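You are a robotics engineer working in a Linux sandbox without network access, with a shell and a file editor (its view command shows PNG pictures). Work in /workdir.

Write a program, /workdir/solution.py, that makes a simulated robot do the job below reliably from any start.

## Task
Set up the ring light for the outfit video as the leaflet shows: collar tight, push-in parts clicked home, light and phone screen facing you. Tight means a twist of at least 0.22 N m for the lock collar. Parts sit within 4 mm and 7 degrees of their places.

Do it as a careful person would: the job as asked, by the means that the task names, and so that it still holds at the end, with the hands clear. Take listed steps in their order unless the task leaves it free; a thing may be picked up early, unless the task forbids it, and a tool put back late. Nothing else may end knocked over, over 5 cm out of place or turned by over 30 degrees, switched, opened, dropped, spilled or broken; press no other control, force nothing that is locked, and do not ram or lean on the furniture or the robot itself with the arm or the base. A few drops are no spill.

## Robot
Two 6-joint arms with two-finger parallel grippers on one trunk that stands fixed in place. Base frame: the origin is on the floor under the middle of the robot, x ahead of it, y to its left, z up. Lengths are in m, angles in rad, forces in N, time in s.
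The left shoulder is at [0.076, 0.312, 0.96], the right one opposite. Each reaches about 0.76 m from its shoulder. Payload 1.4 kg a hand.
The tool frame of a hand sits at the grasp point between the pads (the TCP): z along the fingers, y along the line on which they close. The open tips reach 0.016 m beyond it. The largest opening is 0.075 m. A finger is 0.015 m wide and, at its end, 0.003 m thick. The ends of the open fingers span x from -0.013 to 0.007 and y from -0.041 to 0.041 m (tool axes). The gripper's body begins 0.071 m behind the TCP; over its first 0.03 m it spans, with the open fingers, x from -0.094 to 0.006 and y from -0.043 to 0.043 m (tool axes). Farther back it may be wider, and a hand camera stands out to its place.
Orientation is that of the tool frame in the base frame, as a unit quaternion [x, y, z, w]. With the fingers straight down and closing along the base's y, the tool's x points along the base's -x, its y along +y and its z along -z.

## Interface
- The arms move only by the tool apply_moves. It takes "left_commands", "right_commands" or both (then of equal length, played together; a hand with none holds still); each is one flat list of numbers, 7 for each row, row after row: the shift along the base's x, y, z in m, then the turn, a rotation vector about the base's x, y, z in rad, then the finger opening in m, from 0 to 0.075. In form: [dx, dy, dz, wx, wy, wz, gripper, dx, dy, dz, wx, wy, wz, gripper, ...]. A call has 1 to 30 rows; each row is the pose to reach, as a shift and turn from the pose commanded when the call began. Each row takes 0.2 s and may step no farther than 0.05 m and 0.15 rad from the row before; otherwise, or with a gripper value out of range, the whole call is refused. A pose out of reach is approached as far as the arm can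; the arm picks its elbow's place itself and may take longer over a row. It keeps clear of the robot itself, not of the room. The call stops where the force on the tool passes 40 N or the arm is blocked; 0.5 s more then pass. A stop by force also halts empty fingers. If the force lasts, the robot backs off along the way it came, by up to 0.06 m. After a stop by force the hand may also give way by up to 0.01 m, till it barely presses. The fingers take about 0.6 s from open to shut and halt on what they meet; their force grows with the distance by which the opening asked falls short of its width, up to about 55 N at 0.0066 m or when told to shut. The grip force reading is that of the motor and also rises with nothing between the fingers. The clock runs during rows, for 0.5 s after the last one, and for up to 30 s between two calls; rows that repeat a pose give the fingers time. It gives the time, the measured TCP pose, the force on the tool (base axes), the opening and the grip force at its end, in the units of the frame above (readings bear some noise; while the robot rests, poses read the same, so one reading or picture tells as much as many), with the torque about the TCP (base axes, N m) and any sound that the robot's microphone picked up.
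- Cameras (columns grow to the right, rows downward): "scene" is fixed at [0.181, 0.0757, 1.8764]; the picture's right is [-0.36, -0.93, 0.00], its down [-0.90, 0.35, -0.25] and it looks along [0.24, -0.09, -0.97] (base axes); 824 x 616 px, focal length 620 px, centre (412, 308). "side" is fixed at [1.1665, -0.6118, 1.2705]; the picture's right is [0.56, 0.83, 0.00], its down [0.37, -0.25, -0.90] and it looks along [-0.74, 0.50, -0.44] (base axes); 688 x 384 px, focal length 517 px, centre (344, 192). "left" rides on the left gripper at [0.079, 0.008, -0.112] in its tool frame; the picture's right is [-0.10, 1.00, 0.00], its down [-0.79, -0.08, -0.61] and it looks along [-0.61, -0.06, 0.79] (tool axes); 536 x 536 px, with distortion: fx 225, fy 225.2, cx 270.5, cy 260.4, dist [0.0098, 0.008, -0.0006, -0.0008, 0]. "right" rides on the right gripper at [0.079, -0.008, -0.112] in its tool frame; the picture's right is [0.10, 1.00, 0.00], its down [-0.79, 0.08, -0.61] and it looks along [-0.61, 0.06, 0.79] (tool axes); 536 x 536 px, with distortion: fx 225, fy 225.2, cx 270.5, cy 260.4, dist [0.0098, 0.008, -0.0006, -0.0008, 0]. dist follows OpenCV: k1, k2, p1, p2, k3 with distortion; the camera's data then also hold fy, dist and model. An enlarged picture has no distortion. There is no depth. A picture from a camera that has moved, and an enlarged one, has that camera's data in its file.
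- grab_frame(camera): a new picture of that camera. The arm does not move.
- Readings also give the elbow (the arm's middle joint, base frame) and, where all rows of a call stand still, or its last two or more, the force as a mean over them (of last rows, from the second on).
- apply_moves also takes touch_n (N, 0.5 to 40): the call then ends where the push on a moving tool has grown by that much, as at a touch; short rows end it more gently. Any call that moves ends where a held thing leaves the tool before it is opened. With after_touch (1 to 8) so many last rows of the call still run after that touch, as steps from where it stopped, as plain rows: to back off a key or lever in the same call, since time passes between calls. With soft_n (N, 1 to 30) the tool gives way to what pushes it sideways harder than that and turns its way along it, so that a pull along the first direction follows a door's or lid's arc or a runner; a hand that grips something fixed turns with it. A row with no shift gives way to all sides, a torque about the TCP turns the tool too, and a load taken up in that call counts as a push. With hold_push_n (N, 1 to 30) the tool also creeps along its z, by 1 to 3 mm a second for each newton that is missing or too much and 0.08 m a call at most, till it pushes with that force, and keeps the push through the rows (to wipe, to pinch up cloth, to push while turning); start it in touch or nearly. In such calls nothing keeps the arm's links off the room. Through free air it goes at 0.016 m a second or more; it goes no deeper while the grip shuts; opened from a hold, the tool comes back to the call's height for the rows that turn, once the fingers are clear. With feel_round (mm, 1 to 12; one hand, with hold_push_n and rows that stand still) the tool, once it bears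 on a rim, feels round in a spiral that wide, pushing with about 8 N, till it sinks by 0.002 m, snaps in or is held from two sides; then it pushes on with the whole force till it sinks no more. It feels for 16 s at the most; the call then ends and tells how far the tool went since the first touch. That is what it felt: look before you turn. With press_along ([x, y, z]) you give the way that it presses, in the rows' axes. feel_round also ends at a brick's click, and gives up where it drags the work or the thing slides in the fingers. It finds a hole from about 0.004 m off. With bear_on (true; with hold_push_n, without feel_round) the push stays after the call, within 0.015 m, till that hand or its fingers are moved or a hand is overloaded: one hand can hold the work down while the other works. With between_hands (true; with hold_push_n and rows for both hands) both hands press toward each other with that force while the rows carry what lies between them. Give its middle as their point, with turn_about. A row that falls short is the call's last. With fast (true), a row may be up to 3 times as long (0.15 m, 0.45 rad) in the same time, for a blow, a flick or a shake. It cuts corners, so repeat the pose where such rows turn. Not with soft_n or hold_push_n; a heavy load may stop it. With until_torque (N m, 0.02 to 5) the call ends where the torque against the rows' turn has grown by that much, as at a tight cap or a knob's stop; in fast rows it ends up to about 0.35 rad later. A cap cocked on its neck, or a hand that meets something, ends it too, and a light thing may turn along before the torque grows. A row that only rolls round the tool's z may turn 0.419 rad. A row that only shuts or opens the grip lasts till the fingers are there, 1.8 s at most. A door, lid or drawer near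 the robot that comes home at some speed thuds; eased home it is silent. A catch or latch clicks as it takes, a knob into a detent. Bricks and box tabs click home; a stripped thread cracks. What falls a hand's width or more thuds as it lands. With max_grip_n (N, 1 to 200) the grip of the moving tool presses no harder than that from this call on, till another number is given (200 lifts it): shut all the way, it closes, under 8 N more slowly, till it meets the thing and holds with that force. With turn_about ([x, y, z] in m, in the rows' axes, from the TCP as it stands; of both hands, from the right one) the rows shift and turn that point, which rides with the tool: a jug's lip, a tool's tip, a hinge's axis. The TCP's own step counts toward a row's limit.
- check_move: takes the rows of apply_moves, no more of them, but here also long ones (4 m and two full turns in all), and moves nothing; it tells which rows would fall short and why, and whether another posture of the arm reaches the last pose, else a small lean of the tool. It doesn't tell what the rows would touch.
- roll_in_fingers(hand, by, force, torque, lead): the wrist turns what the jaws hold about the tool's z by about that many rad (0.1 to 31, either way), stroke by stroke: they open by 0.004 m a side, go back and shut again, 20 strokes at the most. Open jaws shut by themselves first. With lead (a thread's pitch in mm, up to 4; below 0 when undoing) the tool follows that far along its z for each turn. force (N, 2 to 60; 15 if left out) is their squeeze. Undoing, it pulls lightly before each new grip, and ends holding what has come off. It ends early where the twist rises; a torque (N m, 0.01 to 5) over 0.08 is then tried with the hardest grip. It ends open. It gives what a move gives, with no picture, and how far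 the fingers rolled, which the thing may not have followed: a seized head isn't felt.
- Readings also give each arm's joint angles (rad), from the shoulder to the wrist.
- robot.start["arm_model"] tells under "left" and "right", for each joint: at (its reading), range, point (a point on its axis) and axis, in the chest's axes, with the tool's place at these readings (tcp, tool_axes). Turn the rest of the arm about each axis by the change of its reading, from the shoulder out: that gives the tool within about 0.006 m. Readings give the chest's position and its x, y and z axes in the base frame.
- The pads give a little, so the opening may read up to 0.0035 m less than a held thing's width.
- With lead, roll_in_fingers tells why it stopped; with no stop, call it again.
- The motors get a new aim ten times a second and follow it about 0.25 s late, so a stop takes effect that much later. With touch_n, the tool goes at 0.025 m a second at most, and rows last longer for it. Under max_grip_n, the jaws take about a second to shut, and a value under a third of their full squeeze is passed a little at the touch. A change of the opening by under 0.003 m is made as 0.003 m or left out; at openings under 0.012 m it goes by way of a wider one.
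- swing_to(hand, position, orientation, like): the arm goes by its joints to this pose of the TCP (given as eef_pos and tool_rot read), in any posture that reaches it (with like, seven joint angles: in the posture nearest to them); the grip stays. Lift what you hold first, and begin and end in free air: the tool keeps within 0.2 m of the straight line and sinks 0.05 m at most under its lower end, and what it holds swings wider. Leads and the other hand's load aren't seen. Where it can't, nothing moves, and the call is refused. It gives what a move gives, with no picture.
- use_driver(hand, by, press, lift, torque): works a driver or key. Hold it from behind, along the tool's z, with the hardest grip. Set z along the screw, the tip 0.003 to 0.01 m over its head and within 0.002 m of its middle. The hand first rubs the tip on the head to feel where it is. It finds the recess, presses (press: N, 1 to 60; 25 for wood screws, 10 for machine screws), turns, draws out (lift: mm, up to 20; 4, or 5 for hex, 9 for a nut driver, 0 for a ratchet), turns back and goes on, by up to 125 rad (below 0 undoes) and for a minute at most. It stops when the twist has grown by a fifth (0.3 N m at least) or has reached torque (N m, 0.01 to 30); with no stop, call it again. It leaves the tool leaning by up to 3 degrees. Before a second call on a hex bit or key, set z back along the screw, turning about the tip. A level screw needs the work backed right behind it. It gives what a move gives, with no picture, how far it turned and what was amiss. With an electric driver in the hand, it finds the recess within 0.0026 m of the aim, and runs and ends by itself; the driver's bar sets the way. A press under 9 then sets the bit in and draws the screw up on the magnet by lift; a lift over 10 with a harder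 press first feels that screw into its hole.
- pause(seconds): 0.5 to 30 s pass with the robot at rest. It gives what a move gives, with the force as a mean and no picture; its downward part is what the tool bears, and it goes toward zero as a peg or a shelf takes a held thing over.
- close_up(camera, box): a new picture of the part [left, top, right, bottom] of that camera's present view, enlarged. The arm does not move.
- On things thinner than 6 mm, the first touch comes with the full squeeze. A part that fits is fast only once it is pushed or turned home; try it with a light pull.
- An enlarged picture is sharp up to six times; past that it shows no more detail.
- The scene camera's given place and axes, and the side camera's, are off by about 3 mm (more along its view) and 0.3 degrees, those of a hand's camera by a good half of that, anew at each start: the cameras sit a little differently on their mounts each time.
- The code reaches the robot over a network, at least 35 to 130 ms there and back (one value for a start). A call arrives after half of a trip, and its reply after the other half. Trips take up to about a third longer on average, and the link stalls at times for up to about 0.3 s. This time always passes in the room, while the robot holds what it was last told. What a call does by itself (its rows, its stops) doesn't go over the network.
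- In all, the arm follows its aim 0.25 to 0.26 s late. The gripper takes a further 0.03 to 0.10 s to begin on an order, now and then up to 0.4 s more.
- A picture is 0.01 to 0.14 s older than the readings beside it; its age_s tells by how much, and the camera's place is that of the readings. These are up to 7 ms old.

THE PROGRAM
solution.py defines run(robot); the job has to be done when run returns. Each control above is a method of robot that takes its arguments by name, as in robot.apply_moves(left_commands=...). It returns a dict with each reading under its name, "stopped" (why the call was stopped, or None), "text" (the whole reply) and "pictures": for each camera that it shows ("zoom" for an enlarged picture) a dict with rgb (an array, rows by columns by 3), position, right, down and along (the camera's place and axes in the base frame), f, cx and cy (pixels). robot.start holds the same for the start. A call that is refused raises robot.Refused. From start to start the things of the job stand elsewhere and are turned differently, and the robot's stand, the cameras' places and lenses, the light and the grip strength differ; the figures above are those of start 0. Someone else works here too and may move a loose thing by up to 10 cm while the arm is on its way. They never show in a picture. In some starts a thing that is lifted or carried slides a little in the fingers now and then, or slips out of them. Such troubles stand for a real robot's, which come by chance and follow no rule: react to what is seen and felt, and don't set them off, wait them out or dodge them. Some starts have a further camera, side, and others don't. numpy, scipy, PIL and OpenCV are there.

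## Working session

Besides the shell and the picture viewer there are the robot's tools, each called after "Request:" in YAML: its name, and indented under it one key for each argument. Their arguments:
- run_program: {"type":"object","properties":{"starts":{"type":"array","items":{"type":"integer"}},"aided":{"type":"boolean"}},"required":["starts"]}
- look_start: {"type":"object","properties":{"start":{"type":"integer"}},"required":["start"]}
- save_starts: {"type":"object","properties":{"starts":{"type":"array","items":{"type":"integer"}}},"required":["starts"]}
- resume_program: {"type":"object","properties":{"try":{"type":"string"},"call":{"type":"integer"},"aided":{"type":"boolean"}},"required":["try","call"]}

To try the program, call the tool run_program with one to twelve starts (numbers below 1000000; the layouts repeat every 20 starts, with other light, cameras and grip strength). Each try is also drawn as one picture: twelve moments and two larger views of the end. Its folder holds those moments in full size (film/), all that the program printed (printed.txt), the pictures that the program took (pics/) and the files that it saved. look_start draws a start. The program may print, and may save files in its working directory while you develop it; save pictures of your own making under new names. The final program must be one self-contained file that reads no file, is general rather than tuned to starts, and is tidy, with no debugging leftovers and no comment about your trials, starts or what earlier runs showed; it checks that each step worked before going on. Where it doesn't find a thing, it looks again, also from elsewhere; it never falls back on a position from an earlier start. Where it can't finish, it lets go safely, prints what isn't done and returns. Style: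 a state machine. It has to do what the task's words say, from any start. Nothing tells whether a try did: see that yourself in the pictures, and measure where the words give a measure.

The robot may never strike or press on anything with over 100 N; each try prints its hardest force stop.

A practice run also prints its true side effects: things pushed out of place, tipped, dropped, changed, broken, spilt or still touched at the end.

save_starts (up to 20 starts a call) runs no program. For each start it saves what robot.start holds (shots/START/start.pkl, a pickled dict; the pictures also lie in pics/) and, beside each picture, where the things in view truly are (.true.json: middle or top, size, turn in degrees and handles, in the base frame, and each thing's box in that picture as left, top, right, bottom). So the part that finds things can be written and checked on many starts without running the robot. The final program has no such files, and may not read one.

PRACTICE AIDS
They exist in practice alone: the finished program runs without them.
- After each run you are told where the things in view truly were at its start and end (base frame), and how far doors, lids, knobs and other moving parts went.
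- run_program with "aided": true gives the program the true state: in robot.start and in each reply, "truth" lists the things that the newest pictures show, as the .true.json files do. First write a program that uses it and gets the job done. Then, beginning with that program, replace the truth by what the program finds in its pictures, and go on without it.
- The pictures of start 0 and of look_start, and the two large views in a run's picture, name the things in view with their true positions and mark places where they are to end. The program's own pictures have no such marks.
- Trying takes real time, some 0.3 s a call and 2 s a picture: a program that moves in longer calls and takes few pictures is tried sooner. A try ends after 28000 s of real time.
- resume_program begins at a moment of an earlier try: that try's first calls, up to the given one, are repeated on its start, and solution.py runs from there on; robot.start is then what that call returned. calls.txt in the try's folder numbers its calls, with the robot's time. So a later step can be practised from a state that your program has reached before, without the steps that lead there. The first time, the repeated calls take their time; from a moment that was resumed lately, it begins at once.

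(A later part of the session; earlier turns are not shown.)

```bash
cd /workdir/src; cat e_scene.py f_plan.py
```

```text
# ---------------------------------------------------------------------------------------------------------------------
# The work place: looking at it, and keeping clear of it

SHARPEST_ZOOM = 6
FINEST_SCALE = 4.
GOOD_FIT = .42
SURE_FIT = .68
STARTLING = 30.
EDGE_ON = .2


class World:
    def __init__(self, robot):
        self.robot, self.state = robot, Filter()
        self.left, self.right = self.arms = Arm(self, 'left'), Arm(self, 'right')
        picture = robot.start['pictures']['scene']
        self.scene = Frame(self.state, None, camera_pose(picture), [.003, .003, .005] + [.005] * 3)
        self.scene.name, self.scene.picture = 'scene', picture
        self.things = []
        self.board, self.leaflet = self.add('board', BOARD), self.add('leaflet', LEAFLET)
        self.board.local = shift((TABLE_HEIGHT + BOARD_HEIGHT) * UP)
        self.fixtures = [STAND.cloud + robot.start['chest position']]
        self.random = np.random.default_rng(0)
        self.clicked = False

    def add(self, name, kind):
        self.things.append(Thing(self.state, name, kind))
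        return self.things[-1]

    def other(self, arm):
        return self.right if arm is self.left else self.left

    def move(self, **order):
        return self.note(self.robot.apply_moves(**order))

    def note(self, reply):
        for arm in self.arms:
            arm.read(reply)
        self.clicked |= 'snap' in str(reply.get('heard'))
        return reply['stopped']

    def picture(self, camera, points, margin=.01):
        """An enlarged picture that takes in these points, or None if they lie outside the camera's view."""
        whole = camera.picture
        size = np.array(whole['rgb'].shape[1::-1])
        local = apply(inv(camera.pose()), points)
        depth = local[:, 2].clip(.03)
        pixels = local[:, :2] / depth[:, None] * whole['f'] + [whole['cx'], whole['cy']]
        rim = margin * whole['f'] / depth.mean()
        low, high = (pixels.min(0) - rim).clip(0, size), (pixels.max(0) + rim).clip(0, size)
        if (high - low).min() < 2 * rim:
            return None
        zoom = max(1, min(SHARPEST_ZOOM, FINEST_SCALE / MM * depth.mean() / whole['f'], *(size / (high - low))))
        corner = ((low + high - size / zoom) / 2).clip(0, size - size / zoom)
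        return self.enlarge(camera, np.r_[corner, corner + size / zoom].round().astype(int).tolist())

    def enlarge(self, camera, area):
        picture = self.robot.close_up(camera=camera.name, box=area)['pictures']['zoom']
        if camera.parent:
            camera.parent.read_camera(picture)
        return View(picture, camera)

    def screens(self, camera, thing, placed=True):
        """What may hide the thing from the camera; all that there is, if the thing's place isn't known."""
        eye = camera.pose()[:3, 3]
        way = thing.middle() - eye
        found = [(hand_hulls(arm.width, False), arm.pose()) for arm in self.arms if arm.camera is camera]
        found += [piece for arm in self.arms if arm.camera is not camera for piece in arm.body(arm.links(), arm.width)]
        for other in self.things:
            if other.known and other is not thing:
                toward = other.middle() - eye
                spans = np.arcsin(np.minimum([other.shape.radius / norm(toward), thing.shape.radius / norm(way)], 1))
                if (unit(toward) @ unit(way) > np.cos(spans.sum()) or spans.max() > 1.5) if placed else not other.rides_on(thing):
                    found.append((other.shape, other.pose()))
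        return found

    def fit(self, view, thing):
        """The thing's fit in the view, sought farther afield if it is not well found where it should be."""
        view.T = view.camera.pose()
        cov, screens = self.state.spread(thing, view.camera, thing.middle()), self.screens(view.camera, thing)
        angle = min(1., .03 / thing.shape.radius)
        near = fit_shape(view, thing.shape, thing.pose(), 2 * cov + spread_matrix(.7, angle), screens)
        if not near or near.merit > SURE_FIT:
            return near
        far = fit_shape(view, thing.shape, thing.pose(), 3 * cov + spread_matrix(4, 5 * angle), screens)
        return far if far and far.merit > near.merit + .08 else near

    def sight(self, view, thing):
        """Fit the thing in the view and learn from it. Returns the fit, or None if it is not there."""
        fit = self.fit(view, thing)
        if not fit or fit.merit < GOOD_FIT:
            return None
        way = fit.about - view.T[:3, 3]
        blur = np.r_[way * (.1 + .3 / fit.outline.scale) * MM / (2 * thing.shape.radius), ORIGIN]
        discount = np.linalg.inv(np.eye(6) + fit.weight @ np.outer(blur, blur))
        if thing.kind.thin and abs(unit(way) @ thing.pose()[:3, 1]) < EDGE_ON:
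            discount *= .01
        fit.weight, fit.pull = discount @ fit.weight, discount @ fit.pull
        move = untwist(fit.T @ inv(thing.pose()), fit.about)
        cov = self.state.spread(thing, view.camera, fit.about)
        if move @ np.linalg.solve(np.eye(6) + fit.weight @ cov, fit.weight @ move) > STARTLING:
            thing.allow(move, fit.about)
        self.state.learn(thing, view.camera, fit.T, fit.about, fit.weight, fit.pull)
        return fit

    def corners(self, thing):
        return apply(thing.pose(), thing.shape.hulls.corners)

    def doubt(self, thing, other, at=None):
        """The largest standard deviation of a point's place against another frame."""
        cov = self.state.spread(thing, other, thing.middle() if at is None else at)
        return np.sqrt(np.linalg.eigvalsh(cov[:3, :3])[-1])

    def look(self, camera, *things, focus=None):
        """One picture of the things (or of the focus points); returns those that were seen."""
        points = np.concatenate([self.corners(thing) for thing in things]) if focus is None else focus
        view = self.picture(camera, points, .006 + 2 * max(self.doubt(thing, camera) for thing in things))
        return [thing for thing in things if view and self.sight(view, thing)]

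    def misses(self, thing, mm):
        """Whether the scene camera has a clear view of the thing's place and doesn't find it within about so far."""
        thing.loosen([mm, mm, 0], [0, 0, 0] if thing.parent else [0, 0, np.degrees(thing.shape.sway(mm)).min()])
        view = self.picture(self.scene, self.corners(thing), .015)
        outline = view and Outline(view, thing.shape, thing.pose(), self.screens(self.scene, thing))
        return bool(view) and outline.count > max(2 * FEW_POINTS, .6 * outline.unscreened) and not self.sight(view, thing)

    def floor(self, points, margin=.003):
        """Height of the board or table under the points."""
        T = self.board.pose()
        local = apply(inv(T), points)
        on_board = (abs(local[..., :2]) < BOARD.shape.high[:2] + margin).all(-1)
        return points[..., 2] - local[..., 2] - BOARD_HEIGHT * ~on_board

    def obstacles(self, arm=None, without=()):
        """Points on all that the arm has to keep clear of."""
        clouds = [apply(thing.pose(), thing.shape.cloud) for thing in self.things
                  if thing.known and thing not in without and not (arm and thing.carrier() is arm)]
        if arm:
            other = self.other(arm)
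            clouds += [apply(T, hulls.cloud) for hulls, T in other.body(other.links(), OPEN)]
        return np.concatenate(clouds + self.fixtures).astype('f4')

    def floor_gap(self, pieces):
        corners = np.concatenate([apply(T, hulls.corners) for hulls, T in pieces])
        return (corners[:, 2] - self.floor(corners)).min()

    def gap(self, pieces, cloud, enough=.02):
        """Clearance of convex pieces from the cloud and from the floor."""
        return min(self.floor_gap(pieces), *(hulls.gap(T, cloud, enough) for hulls, T in pieces))

    def arm_gap(self, arm, q, cloud, opening=None, enough=.02):
        links = arm.true_links(q)
        pieces = arm.body(links, max(arm.opening, arm.width) if opening is None else opening)
        pieces += [(thing.shape.hulls, links[-1] @ inv(arm.pose()) @ thing.pose())
                   for thing in self.things if thing.carrier() is arm]
        return self.gap(pieces, cloud, enough)

    def route(self, arm, goal, opening):
        """A way through joint space that keeps clear of everything."""
        if goal[2] < .3 or (np.minimum(goal - LOWEST, HIGHEST - goal) < 0).any():
            raise Setback(f'the {arm.side} arm cannot reach there')
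        cloud, start = self.obstacles(arm), arm.q
        ends = [self.arm_gap(arm, q, cloud, opening) for q in (start, goal)]

        def span(a, b):
            return abs(a - b) @ [.5, .5, .4, .25, .17, .12]

        def dense(vias):
            stops = [start, *vias, goal]
            legs = [np.linspace(a, b, int(span(a, b) / .03) + 2)[1:] for a, b in zip(stops, stops[1:])]
            return np.concatenate([[start], *legs])

        def clear(path):
            tips = arm.tool(path)[:, :3, 3]
            needed = np.minimum(ends[0] + .2 * norm(tips - tips[0]), ends[1] + .2 * norm(tips - tips[-1])).clip(None, .022)
            return all(self.arm_gap(arm, path[k], cloud, opening) > needed[k] - .004 for k in self.random.permutation(len(path)))

        def escapes(q):
            lifts = arm.solve(raised(arm.true_links(q)[-1], np.array([.05, .1, .16])))
            tucked = [q + share * (arm.home - q) * [0, 1, 1, 1, 0, 0] for share in (.3, .6, 1)]
            leaned = [q + [0, -angle, angle / 2, 0, 0, 0] for angle in (.3, .6)]
            return [[via] for via in [*lifts, *tucked, *leaned] if np.isfinite(strain(via))] + [[]]

        ways = [a + b for a in escapes(start) for b in escapes(goal)]
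        ways.sort(key=lambda vias: len(dense(vias)))
        strays = (start + goal + arm.home) / 3 + self.random.normal(size=(150, 6)) * .45
        ways += [[*self.pick(escapes(start)), via, *self.pick(escapes(goal))] for via in strays[np.isfinite(strain(strays))]]
        for vias in ways:
            path = dense(vias)
            if clear(path):
                return path
        raise Setback(f'the {arm.side} arm finds no clear way')

    def pick(self, choices):
        return choices[self.random.integers(len(choices))]

    def travel(self, arm, goal, opening=None, pace=.036):
        """Move an arm to joint readings through free air."""
        widest = max(arm.opening, arm.width, opening or 0)
        stopped = arm.follow(arm.paced(self.route(arm, goal, widest), pace), opening)
        if stopped:
            raise Setback(f'the {arm.side} arm was stopped: {stopped}')

    def stow(self):
        """Choose for each arm a resting posture that hides little of the table from the scene camera, and go there."""
        table = np.stack(np.meshgrid(np.arange(.27, .6, .03), np.arange(-.7, .6, .03), TABLE_HEIGHT), -1).reshape(-1, 3)
        for arm in self.arms:
            def hidden(q):
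                pieces = arm.body(arm.true_links(q), OPEN)
                return np.any([hulls.hides(T, self.scene.pose()[:3, 3], table) for hulls, T in pieces], 0).sum()

            postures = [arm.home + [swing * arm.sign, -lean, lean, 0, 0, 0] for swing, lean in ((0, 0), (.2, .1), (.4, .2), (.6, .3))]
            arm.home = min(postures, key=hidden)
            self.park(arm)

    def park(self, arm):
        if not arm.parked():
            self.travel(arm, arm.home)

    def visit(self, point, distance, liking=None):
        """Bring the camera of the nearer arm, or else of the other, to where it sees the point. Returns that arm."""
        for arm in sorted(self.arms, key=lambda arm: norm(arm.shoulder - point)):
            self.park(self.other(arm))
            q = self.vantage(arm, point, distance, liking)
            if q is not None:
                self.travel(arm, q)
                return arm
        return None

    def vantage(self, arm, point, distance, liking=None):
        """Joint readings from which the arm's camera has a clear view of the point."""
        bearing, dip, lean, far = (grid.ravel() for grid in np.meshgrid(
            np.radians(np.arange(-180, 180, 15)), np.radians([20, 32, 45, 58, 70]), [.1, .35], distance * np.array([1, 1.3, 1.7])))
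        ways = np.c_[np.cos(bearing) * np.cos(dip), np.sin(bearing) * np.cos(dip), -np.sin(dip)]
        tools = shift(point - ways * far[:, None]) @ turn(2, bearing) @ turn(1, PI / 2 + dip + lean) @ shift(-arm.mount[:3, 3])
        q = arm.solve(tools)
        costs = .3 * strain(q) + 2 * (far / distance - 1) + .1 * abs(q - arm.q).sum(1) + (liking(ways, q) if liking else 0)
        cloud, other = self.obstacles(arm), self.other(arm)
        screens = [(thing.shape, thing.pose()) for thing in self.things if thing.known] + other.body(other.links(), other.width)
        for k in np.argsort(costs)[:np.isfinite(costs).sum()]:
            eye, near = point - ways[k] * far[k], [point - ways[k] * .035]
            if self.arm_gap(arm, q[k], cloud, enough=.04) > .035 and not any(s.hides(T, eye, np.array(near))[0] for s, T in screens):
                return q[k]
        return None
# ---------------------------------------------------------------------------------------------------------------------
# Choosing grips

STAND_OFF = .055
LIFT = .035
RELAY_COST = 6.
GRAZE = -.003


def backed(tool, distance):
    return tool @ shift(-distance * UP)


def jaw_room(width):
    return min(width + .018, OPEN)


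def resting(world, shape, T):
    """The poses T, raised or lowered onto the floor."""
    points = apply(T, shape.cloud)
    return raised(T, (world.floor(points, 0) - points[..., 2]).max(-1))


def free_places(world, thing, ups, yaws, count, keep_out=np.zeros((0, 3))):
    """For each way of lying, a few roomy poses on the board within easy reach, with their costs."""
    board, half, cell = world.board.pose(), BOARD.shape.high[:2], .004
    points = apply(inv(board), np.r_[world.obstacles(without=[thing]), keep_out])
    points = points[(points[:, 2] > .003) & (points[:, 2] < .15) & (abs(points[:, :2]) < half + .04).all(1), :2]

    def cells(xy):
        return tuple(np.moveaxis(((xy + half + .04) / cell).astype(int), -1, 0))

    free = np.ones(np.add(cells(half + .04), 1), 'u1')
    free[cells(points)] = 0
    room = cv2.distanceTransform(free, cv2.DIST_L2, 5) * cell
    spots = np.stack(np.meshgrid(np.arange(-.43, .43, .01), np.arange(-.15, .151, .01), 0), -1).reshape(-1, 3)
    placed = apply(board, spots)
    reach = np.min([norm(placed[:, :2] - arm.shoulder[:2]) for arm in world.arms], 0)
    remoteness = 15 * (abs(reach - .4) - .03).clip(0) + norm(placed - thing.middle())
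    poses, costs = [], []
    for up, yaw in itertools.product(ups, yaws):
        T = turn(2, yaw) @ upright(up) @ shift(-thing.shape.middle)
        outline = np.unique((apply(T, thing.shape.cloud)[:, :2] / .008).round(), axis=0) * .008
        inside = np.flatnonzero(((spots[:, :2] + outline.min(0) > .012 - half) & (spots[:, :2] + outline.max(0) < half - .012)).all(1))
        gaps = room[cells(spots[inside, None, :2] + outline)].min(1)
        prices = np.where(gaps > .011, remoteness[inside] + .05 / gaps.clip(.001, .05) - 1, np.inf)
        for _ in range(count):
            if np.isfinite(prices).any():
                spot = spots[inside[prices.argmin()]]
                poses.append(resting(world, thing.shape, board @ shift(spot) @ T))
                costs.append(prices.min())
                prices[norm(spots[inside] - spot) < .07] = np.inf
    return np.reshape(poses, (-1, 4, 4)), np.array(costs)


@dataclass
class Leg:
    """One pick and place: the arm, its tool's pose in the thing's frame, and where the thing goes."""
    arm: Arm
    grip: np.ndarray
    width: float
    goal: int
    stopover: np.ndarray = None


class Planner:
    """Finds the cheapest chain of grips that takes a thing to one of the goal poses; clearances are checked lazily."""

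    def __init__(self, world, thing, goals, rise, goal_costs=0., tilt_cost=1.5):
        self.world, self.thing, self.arms, self.tilt_cost = world, thing, world.arms, tilt_cost
        self.grips, self.widths, self.grip_costs = thing.kind.grips
        holder = thing.parent if isinstance(thing.parent, Arm) else None
        if holder:
            self.arms, self.grips, self.widths, self.grip_costs = [holder], inv(thing.local)[None], np.r_[holder.width], np.zeros(1)
        self.clouds = {arm: world.obstacles(without=[thing]) for arm in self.arms}
        self.goals = len(goals)
        if not len(goals):
            raise Setback(f'there is no room for the {thing.name}')
        nearer = min(self.arms, key=lambda arm: norm(arm.shoulder - thing.middle()))
        if not holder:
            thing.spin_toward(UP if abs(thing.pose()[2, 2]) < .97 else thing.middle() - nearer.shoulder)
        self.poses, self.rises = [thing.pose(), *goals], [LIFT] + [rise] * len(goals)
        self.costs = np.array([self.reach(T, height) for T, height in zip(self.poses, self.rises)])
        self.costs[1:] += np.reshape(goal_costs, (-1, 1))
        self.checked = set()
        if holder:
            self.costs[0], self.checked = 0, {(0, 0)}

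    def reach(self, T, rise):
        """Cost of each arm's grips on the thing at T, by reach and height over the floor."""
        tools = T @ self.grips
        costs = np.full((len(self.arms), len(tools)), np.inf, 'f4')
        useful = np.flatnonzero(tools[:, 2, 2] < .25)
        lowest = (tools[useful, 2, :3] @ hand_hulls(self.widths.min()).corners.T).min(1) + tools[useful, 2, 3]
        useful = useful[lowest > self.world.floor(T[:3, 3]) + GRAZE - BOARD_HEIGHT * (T is self.poses[0])]
        for row, arm in zip(costs, self.arms):
            cost = strain(arm.solve(tools[useful]))
            k = useful[np.isfinite(cost)]
            nearby = np.maximum(strain(arm.solve(backed(tools[k], STAND_OFF))), strain(arm.solve(raised(tools[k], rise))))
            row[k] = cost[np.isfinite(cost)] + .3 * nearby + self.grip_costs[k] / 2 + self.tilt_cost * (1 + tools[k, 2, 2])
        return costs.ravel()

    def check(self, place, choice):
        """Add the cost of poor clearance to a grip at a place."""
        if (place, choice) in self.checked:
            return
        self.checked.add((place, choice))
        arm, k = self.arms[choice // len(self.grips)], choice % len(self.grips)
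        tool, rise = self.poses[place] @ self.grips[k], self.rises[place]
        gap = self.world.floor_gap([(hand_hulls(self.widths[k]), tool)])
        for T in (tool, backed(tool, STAND_OFF / 2), backed(tool, STAND_OFF), raised(tool, rise / 2), raised(tool, rise)):
            if gap < GRAZE:
                break
            pieces = arm.body(arm.true_links(arm.solve(T)), jaw_room(self.widths[k]))
            gap = min(gap, self.world.floor_gap(pieces) + .005, *(hulls.gap(at, self.clouds[arm], .012) for hulls, at in pieces))
        self.costs[place, choice] += np.interp(gap, (GRAZE, .001, .002, .004, .007, .012), (30, 9, 4, 1.5, .5, 0), left=np.inf)

    def add_stopovers(self, poses, costs):
        self.poses += list(poses)
        self.rises += [LIFT] * len(poses)
        self.costs = np.concatenate([self.costs] + [[self.reach(T, LIFT) + cost / 2] for T, cost in zip(poses, costs)])

    def cheapest(self, relays):
        """The cheapest chain by present costs, as (from, grip, to) legs."""
        goals, stops = self.costs[1:1 + self.goals], self.costs[1 + self.goals:]
        onward, offers = [goals.min(0)], [None]
        for _ in range(relays):
            offers.append((stops + onward[-1]).min(1, keepdims=True) + RELAY_COST)
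            onward.append(np.minimum(onward[0], (stops + offers[-1]).min(0)))
        chain, place = [], 0
        for depth in range(relays, -1, -1):
            choice = (self.costs[place] + onward[depth]).argmin()
            if not np.isfinite(self.costs[place, choice] + onward[depth][choice]):
                return []
            if onward[depth][choice] == onward[0][choice]:
                return chain + [(place, choice, 1 + goals[:, choice].argmin())]
            chain.append((place, choice, 1 + self.goals + (stops[:, choice] + offers[depth][:, 0]).argmin()))
            place = chain[-1][2]

    def price(self, chain):
        return sum(self.costs[a, k] + self.costs[b, k] + RELAY_COST for a, k, b in chain) - RELAY_COST if chain else np.inf

    def search(self, relays, rounds):
        best = []
        for n in range(rounds):
            chain = self.cheapest(relays)
            if self.price(best) <= self.price(chain) + .1 + .004 * n:
                break
            for a, choice, b in chain:
                self.check(a, choice)
                self.check(b, choice)
            best = min(best, chain, key=self.price)
        return best

    def plan(self, stopovers=None):
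        """The first leg of the best chain; stopovers gives the poses where the thing may be set down on its way."""
        chain = self.search(0, 1500)
        if stopovers and self.price(chain) > RELAY_COST + 6:
            poses, costs = stopovers()
            if len(poses):
                for choice in np.flatnonzero(np.isfinite(self.costs[0])):
                    self.check(0, choice)
                self.add_stopovers(poses, costs)
                chain = min(chain, self.search(2, 400), key=self.price)
        self.chain = chain
        if not chain:
            raise Setback(f'no grip reaches the {self.thing.name}')
        _, choice, place = chain[0]
        arm, k = self.arms[choice // len(self.grips)], choice % len(self.grips)
        return Leg(arm, self.grips[k], self.widths[k], place - 1, self.poses[place] if len(chain) > 1 else None)
```

```bash
cd /workdir/src; cat h_work.py j_screw.py
```

```text
# ---------------------------------------------------------------------------------------------------------------------
# Handling one part

PUSHES = (14., 20., 26., 32.)
FIRST_PUSH = 7.
FREE_LEAD = .105
LONGEST_LEAD = .17


@dataclass
class Seat:
    """Where a part goes on its host, and how far it goes in."""
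    host: Thing
    place: tuple
    depth: float
    clicks: bool = True

    def pose(self):
        return self.host.pose() @ shift(np.array(self.place) * MM)

    def offsets(self, part):
        """How far the part lies beside and above its place, and by what angle it is off."""
        T = inv(self.pose()) @ part.pose()
        angle = np.arccos(min(T[2, 2], 1)) if part.kind.round else min(norm(untwist(T @ spin)[3:]) for spin in part.kind.symmetries)
        return norm(T[:2, 3]), T[2, 3], angle


class Hands:
    def __init__(self, world):
        self.world = world

    def calibrate(self, thing):
        """Learn both arms' errors by looking at a thing from several sides."""
        world = self.world
        for arm in world.arms:
            postures = []

            def unlike_before(ways, q):
                return sum(3 * np.exp(-((q - earlier)[:, 3:] ** 2).sum(1)) for earlier in postures) + .5 * ways[:, 2]

            for distance in (.32, .26, .22):
                q = world.vantage(arm, thing.middle(), distance, unlike_before)
                if q is not None:
                    world.travel(arm, q)
                    world.look(arm.camera, thing)
                    postures.append(q)
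            world.park(arm)

    def grip(self, thing, leg):
        """Go to the thing by sight and grip it."""
        world, arm = self.world, leg.arm
        planned = thing.pose()

        def grip():
            thing.spin_toward(planned[:3, 0])
            return thing.pose() @ leg.grip

        world.park(world.other(arm))
        world.travel(arm, arm.solve(backed(grip(), STAND_OFF)), jaw_room(leg.width))
        for distance, drift in ((STAND_OFF, 3), (.022, .7)):
            if distance < STAND_OFF:
                arm.line(backed(grip(), distance), .016)
            thing.loosen([drift, drift, .5], np.array([1, 1, 2]) * min(1, .03 / thing.shape.radius))
            if not world.look(arm.camera, thing):
                raise Setback(f'the {thing.name} is not where it was')
        arm.line(grip(), .008)
        arm.settle(grip())
        arm.work_fingers(0., max_grip_n=thing.kind.squeeze)
        if not -thing.kind.squash - .006 < arm.width - leg.width < .005:
            arm.work_fingers(jaw_room(max(leg.width, arm.width)))
            raise Setback(f'the fingers missed the {thing.name}')
        thing.hang_on(arm)
        arm.held, arm.weight, arm.held_width = thing, thing.kind.mass * GRAVITY, arm.width
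        thing.loosen([1.5, 2, 1], [2, 3, 3], arm.pose(), arm.pose()[:3, 3])
        if thing.kind.thin and leg.width < .01:
            thing.tie(arm, arm.pose() @ inv(leg.grip), [np.inf, .5, np.inf], [.4, np.inf, .4], arm.pose(), arm.pose()[:3, 3])

    def take(self, thing, leg):
        self.grip(thing, leg)
        leg.arm.line(raised(leg.arm.pose(), LIFT), .01)
        self.check_hold(leg.arm)

    def check_hold(self, arm, *others, focus=None):
        """See how the held thing lies in the fingers now."""
        thing = arm.held
        thing.loosen([1, .2, 1], [.3, 2, .3], arm.pose(), arm.pose()[:3, 3])
        seen = self.world.look(arm.camera, *others, thing, focus=focus)
        if thing not in seen and not self.find_in_hand(arm):
            raise Setback(f'the {thing.name} is not in the fingers')
        if any(other not in seen for other in others) and not self.world.look(arm.camera, *others, others[0].parent or others[0]):
            raise Setback(f'the {others[0].name} is not where it was')

    def find_in_hand(self, arm):
        """Look for the held thing as if it had slid or swung a good way in the fingers."""
        if arm.width < arm.held_width / 2:
            return False
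        arm.held.loosen([5, 1, 5], [3, 12, 3], arm.pose(), arm.pose()[:3, 3])
        return bool(self.world.look(arm.camera, arm.held))

    def second_look(self, thing, host):
        """Look at a part on its host from somewhere else. Returns whether it was seen."""
        thing.jolt(1.5)
        arm = self.world.visit(thing.middle(), .16 + thing.shape.radius / 2, lambda ways, _: 3 * (ways[:, 2] + .6) ** 2)
        return bool(arm) and thing in self.world.look(arm.camera, host, thing)

    def get_clear(self, arm):
        """After a setback: note what the hand has lost, and lift it or draw it back from the work."""
        world, thing = self.world, arm.held
        if thing and (thing.kind is BASE or arm.width < arm.held_width / 2):
            thing.hang_on(None)
            arm.held, thing.known = None, thing.kind is BASE
        if not arm.held and arm.opening < arm.width + .008:
            arm.work_fingers(jaw_room(max(arm.width, .02)))
        if world.arm_gap(arm, arm.q, world.obstacles(arm), enough=.03) < .02:
            with contextlib.suppress(Setback):
                arm.line(raised(arm.pose(), .05) if arm.held else backed(arm.pose(), STAND_OFF), .01)
        if arm.held:
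            self.find_in_hand(arm)

    def tool_for(self, arm, T):
        """The tool pose that brings the held thing to T."""
        return T @ inv(arm.held.local)

    def let_go(self, arm, host=None):
        """Open the fingers and draw the hand back."""
        thing = arm.held
        thing.hang_on(host)
        arm.held = None
        arm.work_fingers(jaw_room(arm.width + thing.kind.squash))
        thing.loosen(1, 2 * min(1., .03 / thing.shape.radius))
        arm.line(backed(arm.pose(), STAND_OFF), .01)

    def set_down(self, arm, T):
        """Put the held thing down at T."""
        world, thing = self.world, arm.held
        world.travel(arm, arm.solve(self.tool_for(arm, raised(T, LIFT))), pace=.024)
        thing.loosen([1, .2, 1], [.3, 2, .3], arm.pose(), arm.pose()[:3, 3])
        if not world.look(arm.camera, thing):
            self.find_in_hand(arm)
        arm.line(self.tool_for(arm, raised(T, .008)), .008)
        arm.line(self.tool_for(arm, raised(T, -.004)), .003, free=False)
        self.let_go(arm)
        thing.loosen(2, 3)
        if not world.look(arm.camera, thing):
            raise Setback(f'the {thing.name} did not stay where it was put')

    def put_away(self, thing):
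        """Put a held thing down wherever its present grip allows."""
        places, costs = free_places(self.world, thing, thing.kind.rests, np.arange(12) * PI / 6, 2)
        leg = Planner(self.world, thing, places, LIFT, costs).plan()
        self.set_down(leg.arm, places[leg.goal])

    def line_up(self, arm, seat, spin, careful):
        """Bring the held part just over its seat by sight, with the other hand's camera too if one view leaves doubt."""
        world, thing = self.world, arm.held

        def tool(height):
            return self.tool_for(arm, raised(seat.pose() @ spin, seat.depth + height))

        def focus():
            return np.r_[world.corners(thing), apply(seat.pose() @ spin, thing.shape.hulls.corners)]

        def settle(height, across):
            arm.settle(tool(height), across, .002, .015, thing.local[:3, 3])

        world.travel(arm, arm.solve(tool(.03)), pace=.024)
        seat.host.loosen([.5, .5, .1], [.1, .1, .2])
        self.check_hold(arm, seat.host)
        if world.gap([(hand_hulls(arm.width), tool(-seat.depth))], world.obstacles(arm, [thing])) < GRAZE - .002:
            raise Setback(f'the hand has no room to seat the {thing.name}')
        arm.line(tool(.01), .006)
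        settle(.01, .0015)
        self.check_hold(arm, seat.host, focus=focus())
        doubt = world.doubt(thing, seat.host, thing.pose()[:3, 3])
        log('DOUBT', doubt * 1e3)
        watcher = self.watcher(arm, raised(seat.pose(), seat.depth)[:3, 3]) if careful or thing.kind.thin or doubt > .0011 else None
        if watcher:
            world.look(watcher.camera, seat.host, thing, focus=focus())
        arm.line(tool(.004), .005)
        world.look(arm.camera, seat.host, thing, focus=focus())
        if watcher:
            world.look(watcher.camera, seat.host, thing, focus=focus())
            world.park(watcher)
        settle(.004, .0006)

    def watcher(self, arm, point):
        """Bring the other hand's camera to where it sees the point from the side. Returns that arm, if it got there."""
        world, other = self.world, self.world.other(arm)
        own = unit(point - arm.camera.pose()[:3, 3])
        q = world.vantage(other, point, .17, lambda ways, _: 5 * (ways @ own) ** 2 + 2 * ways[:, 2] ** 2)
        if q is None:
            return None
        world.travel(other, q)
        return other

    def height_over(self, thing, seat):
        return (inv(seat.pose()) @ thing.pose())[2, 3]

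    def push(self, arm, point, way, forces, longest=FREE_LEAD):
        """Press straight down through a point, harder and harder until a click is heard, then ease off."""
        world, start = self.world, arm.pose()
        q, force, stopped = arm.solve(raised(start, -way)), 0., None
        lead = difference(arm.tool(q + arm.give(q, wrench(-10 * UP, point))), arm.tool(q))
        lead = max(norm(lead[:3]), .3 * norm(lead[3:])) / 10

        def ramp(to, **options):
            steps = [*np.linspace(force, to, 2 + int(abs(to - force) / 3))[1:], to]
            return arm.follow([q] * len(steps), pushes=[wrench(-UP * f, point) for f in steps], free=False, **options)

        for wanted in np.unique(np.minimum(forces, longest / lead)):
            if wanted * lead <= FREE_LEAD + 1e-6:
                stopped, force = ramp(wanted), wanted
            else:
                stopped, force = ramp(wanted, hold_push_n=min(wanted, 30.), press_along=[0, 0, -1]), arm.force[2]
                if not stopped:
                    arm.aim = q + arm.give(q, wrench(-UP * force, point))
            moved = arm.pose()[:3, 3] - start[:3, 3]
            if stopped or world.clicked or force < wanted - 5 or norm(moved[:2]) > .012 or -moved[2] > way + .016:
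                break
        if not stopped:
            q = arm.solve(raised(start, max(moved[2] + .002, -way)))
            ramp(1.)
        return world.clicked

    def insert(self, arm, seat, spin):
        """Lower the held part into its seat and push it home. Returns whether it clicked."""
        world, thing = self.world, arm.held
        for attempt in range(4):
            self.line_up(arm, seat, spin, attempt > 0)
            world.clicked = False
            arm.line(raised(arm.pose(), -self.height_over(thing, seat)), .003, free=False)
            if world.clicked or self.push(arm, thing.pose()[:3, 3], self.height_over(thing, seat), [FIRST_PUSH]):
                return True
            self.check_hold(arm, seat.host)
            x, y, height = (inv(seat.pose()) @ thing.pose())[:3, 3]
            log('HEIGHT', difference(thing.pose(), seat.pose() @ spin) * 1e3)
            if height < seat.depth - .004 or np.hypot(x, y) < .0016:
                if seat.clicks and self.push(arm, thing.pose()[:3, 3], height, PUSHES):
                    return True
                if height > .002:
                    if not seat.clicks and self.push(arm, thing.pose()[:3, 3], height, PUSHES[:1]):
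                        return True
                    self.check_hold(arm, seat.host)
                    height = self.height_over(thing, seat)
                    log('HEIGHT', difference(thing.pose(), seat.pose() @ spin) * 1e3)
                if height < (seat.depth - .0015 if seat.clicks else .0025):
                    return False
            arm.line(raised(arm.pose(), seat.depth - height + .012), .006)
        raise Setback(f'the {thing.name} does not go in')

    def press(self, thing, seat):
        """Take a part that sits in its seat anew, as nearly from above as can be, and push it home. Returns whether it clicked."""
        leg = Planner(self.world, thing, [thing.pose()], LIFT, tilt_cost=12.).plan()
        self.grip(thing, leg)
        way = max(self.height_over(thing, seat), 0)
        clicked = self.push(leg.arm, thing.pose()[:3, 3], way, (FIRST_PUSH, *PUSHES), LONGEST_LEAD)
        self.let_go(leg.arm, seat.host)
        return clicked, leg
# ---------------------------------------------------------------------------------------------------------------------
# Screwing the collar down, stroke by stroke

STROKE_STEP = PI / 24
LONGEST_STROKE = 20
GENTLE_STROKE = 1.7
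MOST_STROKES = 45
COLLAR_DOWN = .0863
COLLAR_WIDTH = .037
COLLAR_JAWS = .056
TIGHT_READING = .42


def collar_grips(yaws, tilt):
    """Tool poses about the collar's foot that keep the fingertips above the crossbar."""
    return shift((.0065 + .007 * abs(np.sin(tilt))) * UP) @ turn(2, yaws) @ turn(1, PI - tilt) @ shift(-FINGERTIP)


def plan_stroke(world, foot):
    """The arm, lean and yaws of a long and easy clockwise stroke round a point."""
    yaws, offers = np.arange(3 * PI / 2, -3 * PI / 2, -STROKE_STEP), []
    for arm, tilt in itertools.product(world.arms, np.radians([0, 10, 20, 30])):
        tools = shift(foot) @ collar_grips(yaws, tilt)
        strains = np.maximum(strain(arm.solve(tools)), strain(arm.solve(raised(tools, .02))))
        for count in range(4, LONGEST_STROKE + 1, 2):
            costs = np.lib.stride_tricks.sliding_window_view(strains, count + 1).max(1) + 40 / count + 4 * tilt
            offers += [(costs[k], arm, tilt, yaws[k:k + count + 1]) for k in np.argsort(costs)[:6] if np.isfinite(costs[k])]
    clouds = {arm: world.obstacles(without=[thing for thing in world.things if thing.kind is COLLAR]) for arm in world.arms}
    for _, arm, tilt, yaws in sorted(offers, key=lambda offer: offer[0]):
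        if all(world.arm_gap(arm, q, clouds[arm], .05) > .003 for q in arm.solve(shift(foot) @ collar_grips(yaws[::2], tilt))):
            return arm, tilt, yaws
    raise Setback('no hand can turn the collar')


def bears_twist(arm, foot):
    """Lean on the gripped collar with a set torque; whether the wrist's reading stays well above tight."""
    steady = 0
    for _ in range(14):
        arm.drag = np.array([0, 0, 0, 0, 0, 1.])
        if arm.follow([arm.q] * 3, pushes=[wrench(ORIGIN, foot, -UP * (TIGHT_READING + .18))] * 3, free=False):
            break
        reading = (arm.torque + cross(arm.pose()[:3, 3] - foot, arm.force))[2]
        log('TWIST', reading, arm.width)
        steady = steady + 1 if reading > TIGHT_READING and abs(arm.width - COLLAR_WIDTH) < .004 else 0
        if steady == 2:
            return True
    return False


def screw_down(world, collar):
    """Run the collar down its thread, the last turn slowly, until it is tight on the crossbar."""
    base = collar.parent

    def foot():
        return apply(base.pose(), np.array(POST) * MM + collar.local[2, 3] * UP)

    def tool(yaw, height=0.):
        return shift(foot() + height * UP) @ collar_grips(yaw, tilt)

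    arm, tilt, yaws = plan_stroke(world, foot())
    world.park(world.other(arm))
    world.travel(arm, arm.solve(tool(yaws[0], .04)), COLLAR_JAWS)
    stopped, heights = None, []
    for _ in range(MOST_STROKES):
        collar.loosen([.1, .1, .7], .2)
        base.loosen([.5, .5, .1], [.1, .1, .5])
        if collar not in world.look(arm.camera, base, collar):
            raise Setback('the collar is not on its thread')
        heights.append(collar.local[2, 3] - COLLAR_DOWN)
        log('COLLAR', heights[-1] * 1e3, stopped)
        gentle = bool(stopped) or heights[-1] < .0016
        arm.line(tool(yaws[0]), .008)
        arm.settle(tool(yaws[0]), .002, .0015, .03, tries=2)
        arm.work_fingers(0., max_grip_n=200. if gentle else 20.)
        stroke = np.linspace(yaws[0], max(yaws[-1], yaws[0] - GENTLE_STROKE), 30) if gentle else yaws
        stalled = len(heights) > 3 and heights[-4] - heights[-1] < .0005
        tight = False
        if abs(arm.width - COLLAR_WIDTH) < .004:
            pushes = [wrench(-3 * UP * (stalled and heights[-1] > .006), foot())] * len(stroke[1:])
            stopped = arm.follow(arm.solve(tool(stroke[1:])), pushes=pushes, free=False, until_torque=.3 if gentle else .2)
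            tight = gentle and (stopped or stalled) and heights[-1] < .0025 and bears_twist(arm, foot())
        arm.work_fingers(COLLAR_JAWS)
        if tight:
            arm.line(raised(arm.pose(), .05), .01)
            return
        turned = (yaws[0] - heading(arm.pose() @ turn(1, PI)) + 1) % (2 * PI) - 1
        arm.follow(arm.solve(tool(np.linspace(yaws[0] - turned, yaws[0], 2 + int(abs(turned) / STROKE_STEP)), .004)))
    raise Setback('the collar does not tighten')
```

```bash
cd /workdir/src; cat i_slide.py k_job.py
```

```text
# ---------------------------------------------------------------------------------------------------------------------
# The base is too heavy to lift, so it is slid and turned by its post. Its places are (x, y, yaw) on the board.

PLATE = np.array([.13, .075])
SWEEP_ROOM = .016
WORK_ROOM = .022
SLIDE_LIFT = 6.
SLIDE_FRICTION = 7.
FRICTION_RADIUS = .12


def on_board(world, places):
    return world.board.pose() @ shift(places * [1, 1, 0]) @ turn(2, places[..., 2])


def board_place(world, T):
    local = inv(world.board.pose()) @ T
    return np.r_[local[:2, 3], heading(local)]


def stretch(way):
    """How far a change of place takes the plate's rim."""
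    return norm(way[..., :2]) + FRICTION_RADIUS * abs(way[..., 2])


def course_through(*places, spacing=.012):
    legs = [np.linspace(a, b, int(stretch(b - a) / spacing) + 2)[1:] for a, b in zip(places, places[1:]) if stretch(b - a) > MM]
    return np.concatenate([[places[0]], *legs])


def plate_gaps(places, points):
    """Distances of points on the board from the plate, at each of its places."""
    away = points[:, :2] - places[:, None, :2]
    c, s = np.cos(places[:, 2:]), np.sin(places[:, 2:])
    local = np.stack([c * away[..., 0] + s * away[..., 1], c * away[..., 1] - s * away[..., 0]], -1)
    return norm((abs(local) - PLATE + .012).clip(0)) - .012


def swept_points(world, course):
    """Points over all the floor that the plate passes on its course."""
    x, y = np.meshgrid(np.linspace(-1, 1, 24), np.linspace(-1, 1, 16))
    plate = np.c_[np.c_[x.ravel(), y.ravel()] * (PLATE + SWEEP_ROOM), np.full(x.size, .012)]
    return apply(on_board(world, course[::-2]), plate).reshape(-1, 3)


def working_cost(world, places):
    """How awkward the arms will find a base that stands at these places."""
    T = on_board(world, places)
    post, socket = (apply(T, np.array([[x, POST[1], 0]]) * MM)[:, 0, :2] for x in (0, -SOCKET))
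    reaches = np.c_[norm(post - world.right.shoulder[:2]) - .45, norm(socket - world.left.shoulder[:2]) - .52,
                    norm(post - world.left.shoulder[:2]) - .61].clip(0)
    return reaches @ [25, 15, 25] + reaches ** 2 @ [250, 100, 250]


def slide_plan(world, base):
    """The cheapest course that brings the base round to the front and within easy reach, and the things in its way."""
    start, back = board_place(world, base.pose()), inv(world.board.pose())
    others = [thing for thing in world.things if thing.known and thing is not base and not thing.rides_on(base)]
    outlines = []
    for thing in others:
        points = apply(back @ thing.pose(), thing.shape.cloud)
        points = points[points[:, 2] > .003]
        outlines.append(points[np.unique(np.round(points[:, :2] / .008), axis=0, return_index=True)[1]])
    points, firsts = np.concatenate(outlines), np.cumsum([0] + [len(outline) for outline in outlines[:-1]])
    prices = np.array([{CROSSBAR: 4.}.get(thing.kind, 1.5 if thing.kind.loose else 1e3) for thing in others])
    leeway = plate_gaps(start[None], points)[0] - .003

    def met(places, room):
        return np.logical_or.reduceat((plate_gaps(places, points) < np.minimum(room, leeway)).any(0), firsts)

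    def swept(a, b):
        return met(course_through(a, b, spacing=.025), SWEEP_ROOM)

    def grid(xs, ys):
        return np.array([(x, y, 0) for x in xs for y in ys]) * MM

    goals = np.r_[grid(range(10, 200, 15), range(-85, 50, 15)), [np.clip(start * [1, 1, 0], [0, -.095, 0], [.2, .06, 0])]]
    crowding = np.logical_or.reduceat(plate_gaps(goals, points) < WORK_ROOM * (goals != goals[-1]).any(1)[:, None] * .3
                                      + WORK_ROOM * .7, firsts, 1)
    goal_costs = working_cost(world, goals)
    likely = np.argsort(goal_costs + crowding @ prices)[:40]
    pivots = [start * [1, 1, 0]] + list(grid(range(-10, 141, 25), range(-50, 41, 15)) if abs(start[2]) > .15 else [])
    offers = []
    for pivot, yaw in itertools.product(pivots, (start[2], start[2] - np.sign(start[2]) * 2 * PI)):
        if abs(yaw) < 4:
            first, turned = np.r_[start[:2], yaw], np.r_[pivot[:2], yaw]
            before = swept(first, turned) | swept(turned, pivot)
            toll = 2 * (stretch(turned - first) + stretch(pivot - turned)) + .2 * abs(yaw) * working_cost(world, pivot[None])[0]
            if before @ prices < 1e3:
                offers += [(toll + 2 * stretch(goals[k] - pivot) + goal_costs[k], before | crowding[k], (first, turned, pivot, goals[k]))
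                           for k in likely]
    best = np.inf, None, None
    for cost, hit, places in sorted(offers, key=lambda offer: offer[0] + offer[1] @ prices):
        if cost + hit @ prices >= best[0]:
            break
        hit = hit | swept(*places[2:])
        best = min(best, (cost + hit @ prices, hit, places), key=lambda offer: offer[0])
    if best[0] > 1e3:
        raise Setback('the base is hemmed in')
    return course_through(*best[2]), [thing for thing, hit in zip(others, best[1]) if hit]


def slide_grip(world, base, course):
    """The arm and grip that take the base farthest along its course, and how many places of it they cover."""
    grips, widths, costs = base.kind.grips
    spanning = (costs == 0) & (-.78 < grips[:, 2, 2]) & (grips[:, 2, 2] < -.3)
    grips, widths = grips[spanning] @ shift(.006 * UP), widths[spanning]
    tools = on_board(world, course)[:, None] @ grips
    cloud, offers = world.obstacles(without=[thing for thing in world.things if thing is base or thing.rides_on(base)]), []
    for arm in world.arms:
        strains = strain(arm.solve(tools))
        strains[0] = np.maximum(strains[0], strain(arm.solve(backed(tools[0], STAND_OFF))))
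        covered = np.logical_and.accumulate(strains < 4.5)
        for k in np.flatnonzero(covered[1]):
            count = covered[:, k].sum()
            offers.append((strains[:count, k].mean() - count - 8 * (count == len(course)), arm, k, count))
    found = []
    for cost, arm, k, count in sorted(offers, key=lambda offer: offer[0]):
        if found and cost > min(offer[0] for offer in found):
            break

        def clear(T, opening=widths[k]):
            return world.gap(arm.body(arm.true_links(arm.solve(T)), opening), cloud) > .012

        if clear(backed(tools[0, k], STAND_OFF), OPEN):
            cut = next((n for n in range(count) if not clear(tools[n, k])), count)
            while cut > 1 and not (np.isfinite(strain(arm.solve(backed(tools[cut - 1, k], STAND_OFF))))
                                   and clear(backed(tools[cut - 1, k], STAND_OFF), OPEN)):
                cut -= 1
            if cut > 1:
                found.append((cost + count - cut + 8 * (cut < count == len(course)), Leg(arm, grips[k], widths[k], 0), cut))
    if not found:
        raise Setback('no grip can slide the base')
    return min(found, key=lambda offer: offer[0])[1:]


def slide(hands, base, leg, course):
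    """Drag the base through the course, a stretch at a time, easing its weight and allowing for friction."""
    world, arm = hands.world, leg.arm
    hands.grip(base, leg)
    lag = np.zeros(3)
    for part in np.array_split(np.arange(1, len(course)), -(-len(course) // 7)):
        places = np.r_[course[part[0] - 1:part[-1] + 1], course[part[-1:]]]
        ways = np.diff(places, axis=0)
        ways[-1] = ways[-2]
        places = places[1:] + np.outer(np.linspace(0, 1, len(places))[1:], lag)
        pushes = []
        for T, way in zip(on_board(world, places), unit(ways * [1, 1, FRICTION_RADIUS]) * SLIDE_FRICTION):
            pushes.append(wrench(world.board.pose()[:3, :2] @ way[:2], T[:3, 3], way[2] * FRICTION_RADIUS * UP)
                          + wrench(SLIDE_LIFT * UP, (T @ leg.grip)[:3, 3]))
        path = arm.solve(on_board(world, places) @ leg.grip)
        if not np.isfinite(strain(path)).all() or arm.follow(path, pushes=pushes, free=False):
            break
        base.loosen(3, 4, about=arm.pose()[:3, 3])
        hands.check_hold(arm)
        miss = course[part[-1]] - board_place(world, base.pose())
        miss[2] = (miss[2] + PI) % (2 * PI) - PI
        log('SLIDE miss', miss * 1e3, 'tilt', base.pose()[:3, 2], 'z', base.pose()[2, 3])
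        if norm(miss[:2]) > .025:
            break
        lag = (lag + .7 * miss).clip([-.02, -.02, -.25], [.02, .02, .25])
    arm.follow(arm.straight(on_board(world, board_place(world, base.pose())) @ leg.grip, count=3), free=False)
    hands.let_go(arm)
    base.put(on_board(world, board_place(world, base.pose())), [6, 6, .7], [.4, .4, 3])
    if not world.look(arm.camera, base):
        raise Setback('the base is not where it was slid to')
# ---------------------------------------------------------------------------------------------------------------------
# The job, as a state machine: each state does its piece of work and returns the next state

QUARTERS = np.arange(8) * PI / 4
MOST_SETBACKS = 8
MOST_STATES = 250
MOST_PRESSES = 2
PARTS = {'base': BASE, 'ring light': RING, 'phone': PHONE, 'cradle': CRADLE, 'crossbar': CROSSBAR, 'battery': BATTERY,
         'second battery': BATTERY, 'remote': REMOTE, 'collar': COLLAR, 'knob': KNOB, 'windshield': WINDSHIELD,
         'microphone': MICROPHONE}


class Assembly:
    def __init__(self, robot):
        self.world = world = World(robot)
        self.hands = Hands(world)
        self.parts = parts = {name: world.add(name, kind) for name, kind in PARTS.items()}
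        self.base = base = parts['base']
        self.seats = {
            parts['battery']: Seat(base, (*BAYS[0][:2], 17), .008),
            parts['second battery']: Seat(base, (*BAYS[1][:2], 17), .008),
            parts['remote']: Seat(base, (*DOCK[:2], 16), .0146, False),
            parts['knob']: Seat(base, (*PIN[:2], 16), .011),
            parts['crossbar']: Seat(base, (*POST[:2], 74.5), .0545, False),
            parts['collar']: Seat(base, (*POST[:2], 96), .033, False),
            parts['cradle']: Seat(parts['crossbar'], (-SOCKET, 0, 12), .014),
            parts['microphone']: Seat(parts['crossbar'], (SOCKET, 0, 12), .014),
            parts['windshield']: Seat(parts['microphone'], (0, 0, 46), .032),
            parts['ring light']: Seat(base, (*POST[:2], 111.5), .0175),
            parts['phone']: Seat(parts['cradle'], (0, 0, 17.6), .0228)}
        self.done, self.doubts = set(), []
        self.stowed = self.calibrated = self.base_placed = self.clicked = False
        self.leg, self.setbacks, self.presses = None, 0, 0

    @property
    def part(self):
        """The next part in the leaflet's order."""
        return next((part for part in self.seats if part not in self.done), None)

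    @property
    def seat(self):
        return self.seats[self.part]

    def run(self):
        state, trouble = self.survey, 'it takes too many steps'
        for _ in range(MOST_STATES):
            try:
                state = state()
            except (Setback, self.world.robot.Refused) as setback:
                state, trouble = self.recover, setback
                self.setbacks += 1
                print(f'Setback: {trouble}.')
            if state is None or self.setbacks > MOST_SETBACKS:
                break
        if state:
            self.give_up(trouble)

    def survey(self):
        """With the arms out of the way, find all that isn't where it was last seen."""
        world = self.world
        if not self.stowed:
            self.stowed = True
            world.stow()
        for arm in world.arms:
            world.park(arm)
        if not world.board.known:
            find_room(world)
        for part in self.parts.values():
            if part.known and not part.parent and world.misses(part, 3):
                part.known = False
        if not self.base.known:
            self.base_placed = False
        seek(world, world.scene, self.parts.values())
        if self.base.known and not self.calibrated:
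            self.hands.calibrate(self.base)
            self.calibrated = True
        return self.choose if all(part.known for part in self.parts.values()) else self.search

    def search(self):
        """Look for what is missing with the hands' cameras, from one spot over the table after another."""
        world = self.world
        for spot in SEARCH_SPOTS:
            point = apply(world.board.pose(), np.array(spot))
            arm = world.visit(point, .3, lambda ways, _: 4 * ways[:, 2])
            if arm and not seek(world, arm.camera, self.parts.values()):
                return self.survey
        raise Setback('no camera finds the ' + ', '.join(name for name, part in self.parts.items() if not part.known))

    def choose(self):
        world = self.world
        if any(arm.held for arm in world.arms):
            return self.carry_on
        if something_moved(world, [part for part in self.parts.values() if not part.parent]):
            return self.survey
        if not self.base_placed:
            return self.place_base
        if not self.part:
            return self.review
        return self.inspect if self.part.parent else self.fetch

    def place_base(self):
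        """One step toward having the base face front within easy reach: clear its way, or slide it."""
        world, base = self.world, self.base
        course, in_the_way = slide_plan(world, base)
        if norm(course[0, :2] - course[-1, :2]) < .02 and abs(course[0, 2]) < .06 and not in_the_way:
            self.base_placed = True
        elif in_the_way:
            self.set_aside(in_the_way[0], swept_points(world, course))
        else:
            leg, count = slide_grip(world, base, course)
            slide(self.hands, base, leg, course[:count])
            for thing in world.things:
                if thing.known and not thing.parent and thing not in (base, world.leaflet):
                    thing.loosen([4, 4, 0], [0, 0, .4])
            world.park(leg.arm)
            look_at_board(world, world.scene)
            return self.survey
        return self.choose

    def set_aside(self, thing, keep_out):
        world = self.world
        examine(world, thing)
        lying = max(thing.kind.rests, key=lambda up: thing.pose()[2, :3] @ up)
        places, costs = free_places(world, thing, [lying], QUARTERS, 4, keep_out)
        leg = Planner(world, thing, places, LIFT, costs).plan(self.stopovers(thing))
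        self.hands.take(thing, leg)
        self.hands.set_down(leg.arm, places[leg.goal] if leg.stopover is None else leg.stopover)

    def stopovers(self, thing):
        return lambda: free_places(self.world, thing, thing.kind.rests, QUARTERS, 3)

    def planner(self):
        return Planner(self.world, self.part, self.seat.pose() @ self.part.kind.symmetries, self.seat.depth + .03)

    def fetch(self):
        part = self.part
        if part.kind.loose:
            examine(self.world, part)
        self.leg = self.planner().plan(self.stopovers(part))
        self.hands.take(part, self.leg)
        return self.insert if self.leg.stopover is None else self.relay

    def relay(self):
        """Set the part down where a better grip can be had."""
        self.hands.set_down(self.leg.arm, self.leg.stopover)
        return self.choose

    def carry_on(self):
        """A part is still in hand after a setback: try its seat again, or else put it down."""
        thing = next(arm.held for arm in self.world.arms if arm.held)
        if thing is self.part and self.base_placed and (self.setbacks % 2 or not thing.kind.loose):
            planner = self.planner()
            if planner.search(0, 100):
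                self.leg = planner.plan()
                return self.insert
        self.hands.put_away(thing)
        return self.choose

    def insert(self):
        part, seat, arm = self.part, self.seat, self.leg.arm
        self.clicked, self.presses = self.hands.insert(arm, seat, part.kind.symmetries[self.leg.goal]), 0
        self.hands.let_go(arm, seat.host)
        return self.inspect

    def inspect(self):
        """See whether the part sits in its seat, and whether it is home."""
        world, part, seat = self.world, self.part, self.seat
        arm = self.leg.arm
        seen = not arm.parked() and part in world.look(arm.camera, seat.host, part) or self.hands.second_look(part, seat.host)
        aside, height, tilt = seat.offsets(part)
        log('SEATED', part.name, seen, self.clicked, (inv(seat.host.pose()) @ part.pose())[:3, 3] * 1e3, 'tilt %.1f' % np.degrees(tilt))
        if not seen or not self.clicked and (aside > .004 or height > seat.depth or tilt > .2):
            part.hang_on(None)
            part.known = seen
            raise Setback(f'the {part.name} is not in its seat')
        if part.kind is COLLAR:
            return self.screw
        if not self.clicked and (seat.clicks or height > .0025):
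            if self.presses < MOST_PRESSES:
                return self.press
            self.doubts.append(f'the {part.name} did not click')
        return self.tick_off

    def press(self):
        self.presses += 1
        self.clicked, self.leg = self.hands.press(self.part, self.seat)
        log('PRESSED', self.clicked)
        return self.inspect

    def screw(self):
        screw_down(self.world, self.part)
        return self.tick_off

    def tick_off(self):
        self.done.add(self.part)
        self.setbacks = 0
        return self.choose

    def recover(self):
        """Get both hands clear of the work, keeping hold of what they still have, and look again."""
        for arm in self.world.arms:
            self.hands.get_clear(arm)
        return self.survey

    def review(self):
        """With the hands clear, make sure that nothing has come off and that the stand faces front."""
        world = self.world
        for arm in world.arms:
            world.park(arm)
        chart = Chart(world, world.scene)
        for part in self.seats:
            if world.misses(part, 1) and not self.hands.second_look(part, part.parent):
                if not find(world, world.scene, part, chart.spots(part)) or part.parent:
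                    self.doubts.append(f'the {part.name} is not to be seen')
                    part.known = True
                else:
                    self.done.discard(part)
                    raise Setback(f'the {part.name} has come off')
        for arm in world.arms:
            world.park(arm)
        print('The stand is set up' + (', but ' + ' and '.join(self.doubts) if self.doubts else '') + '.')

    def give_up(self, trouble):
        """Put down what is held, draw the hands back and tell what is left."""
        for arm in self.world.arms:
            for step in (self.hands.get_clear, lambda arm: arm.held and self.hands.put_away(arm.held), self.world.park):
                with contextlib.suppress(Setback, self.world.robot.Refused):
                    step(arm)
        print(f'Stopped, as {trouble}. Not done:', ', '.join(part.name for part in self.seats if part not in self.done))


def run(robot):
    Assembly(robot).run()
```

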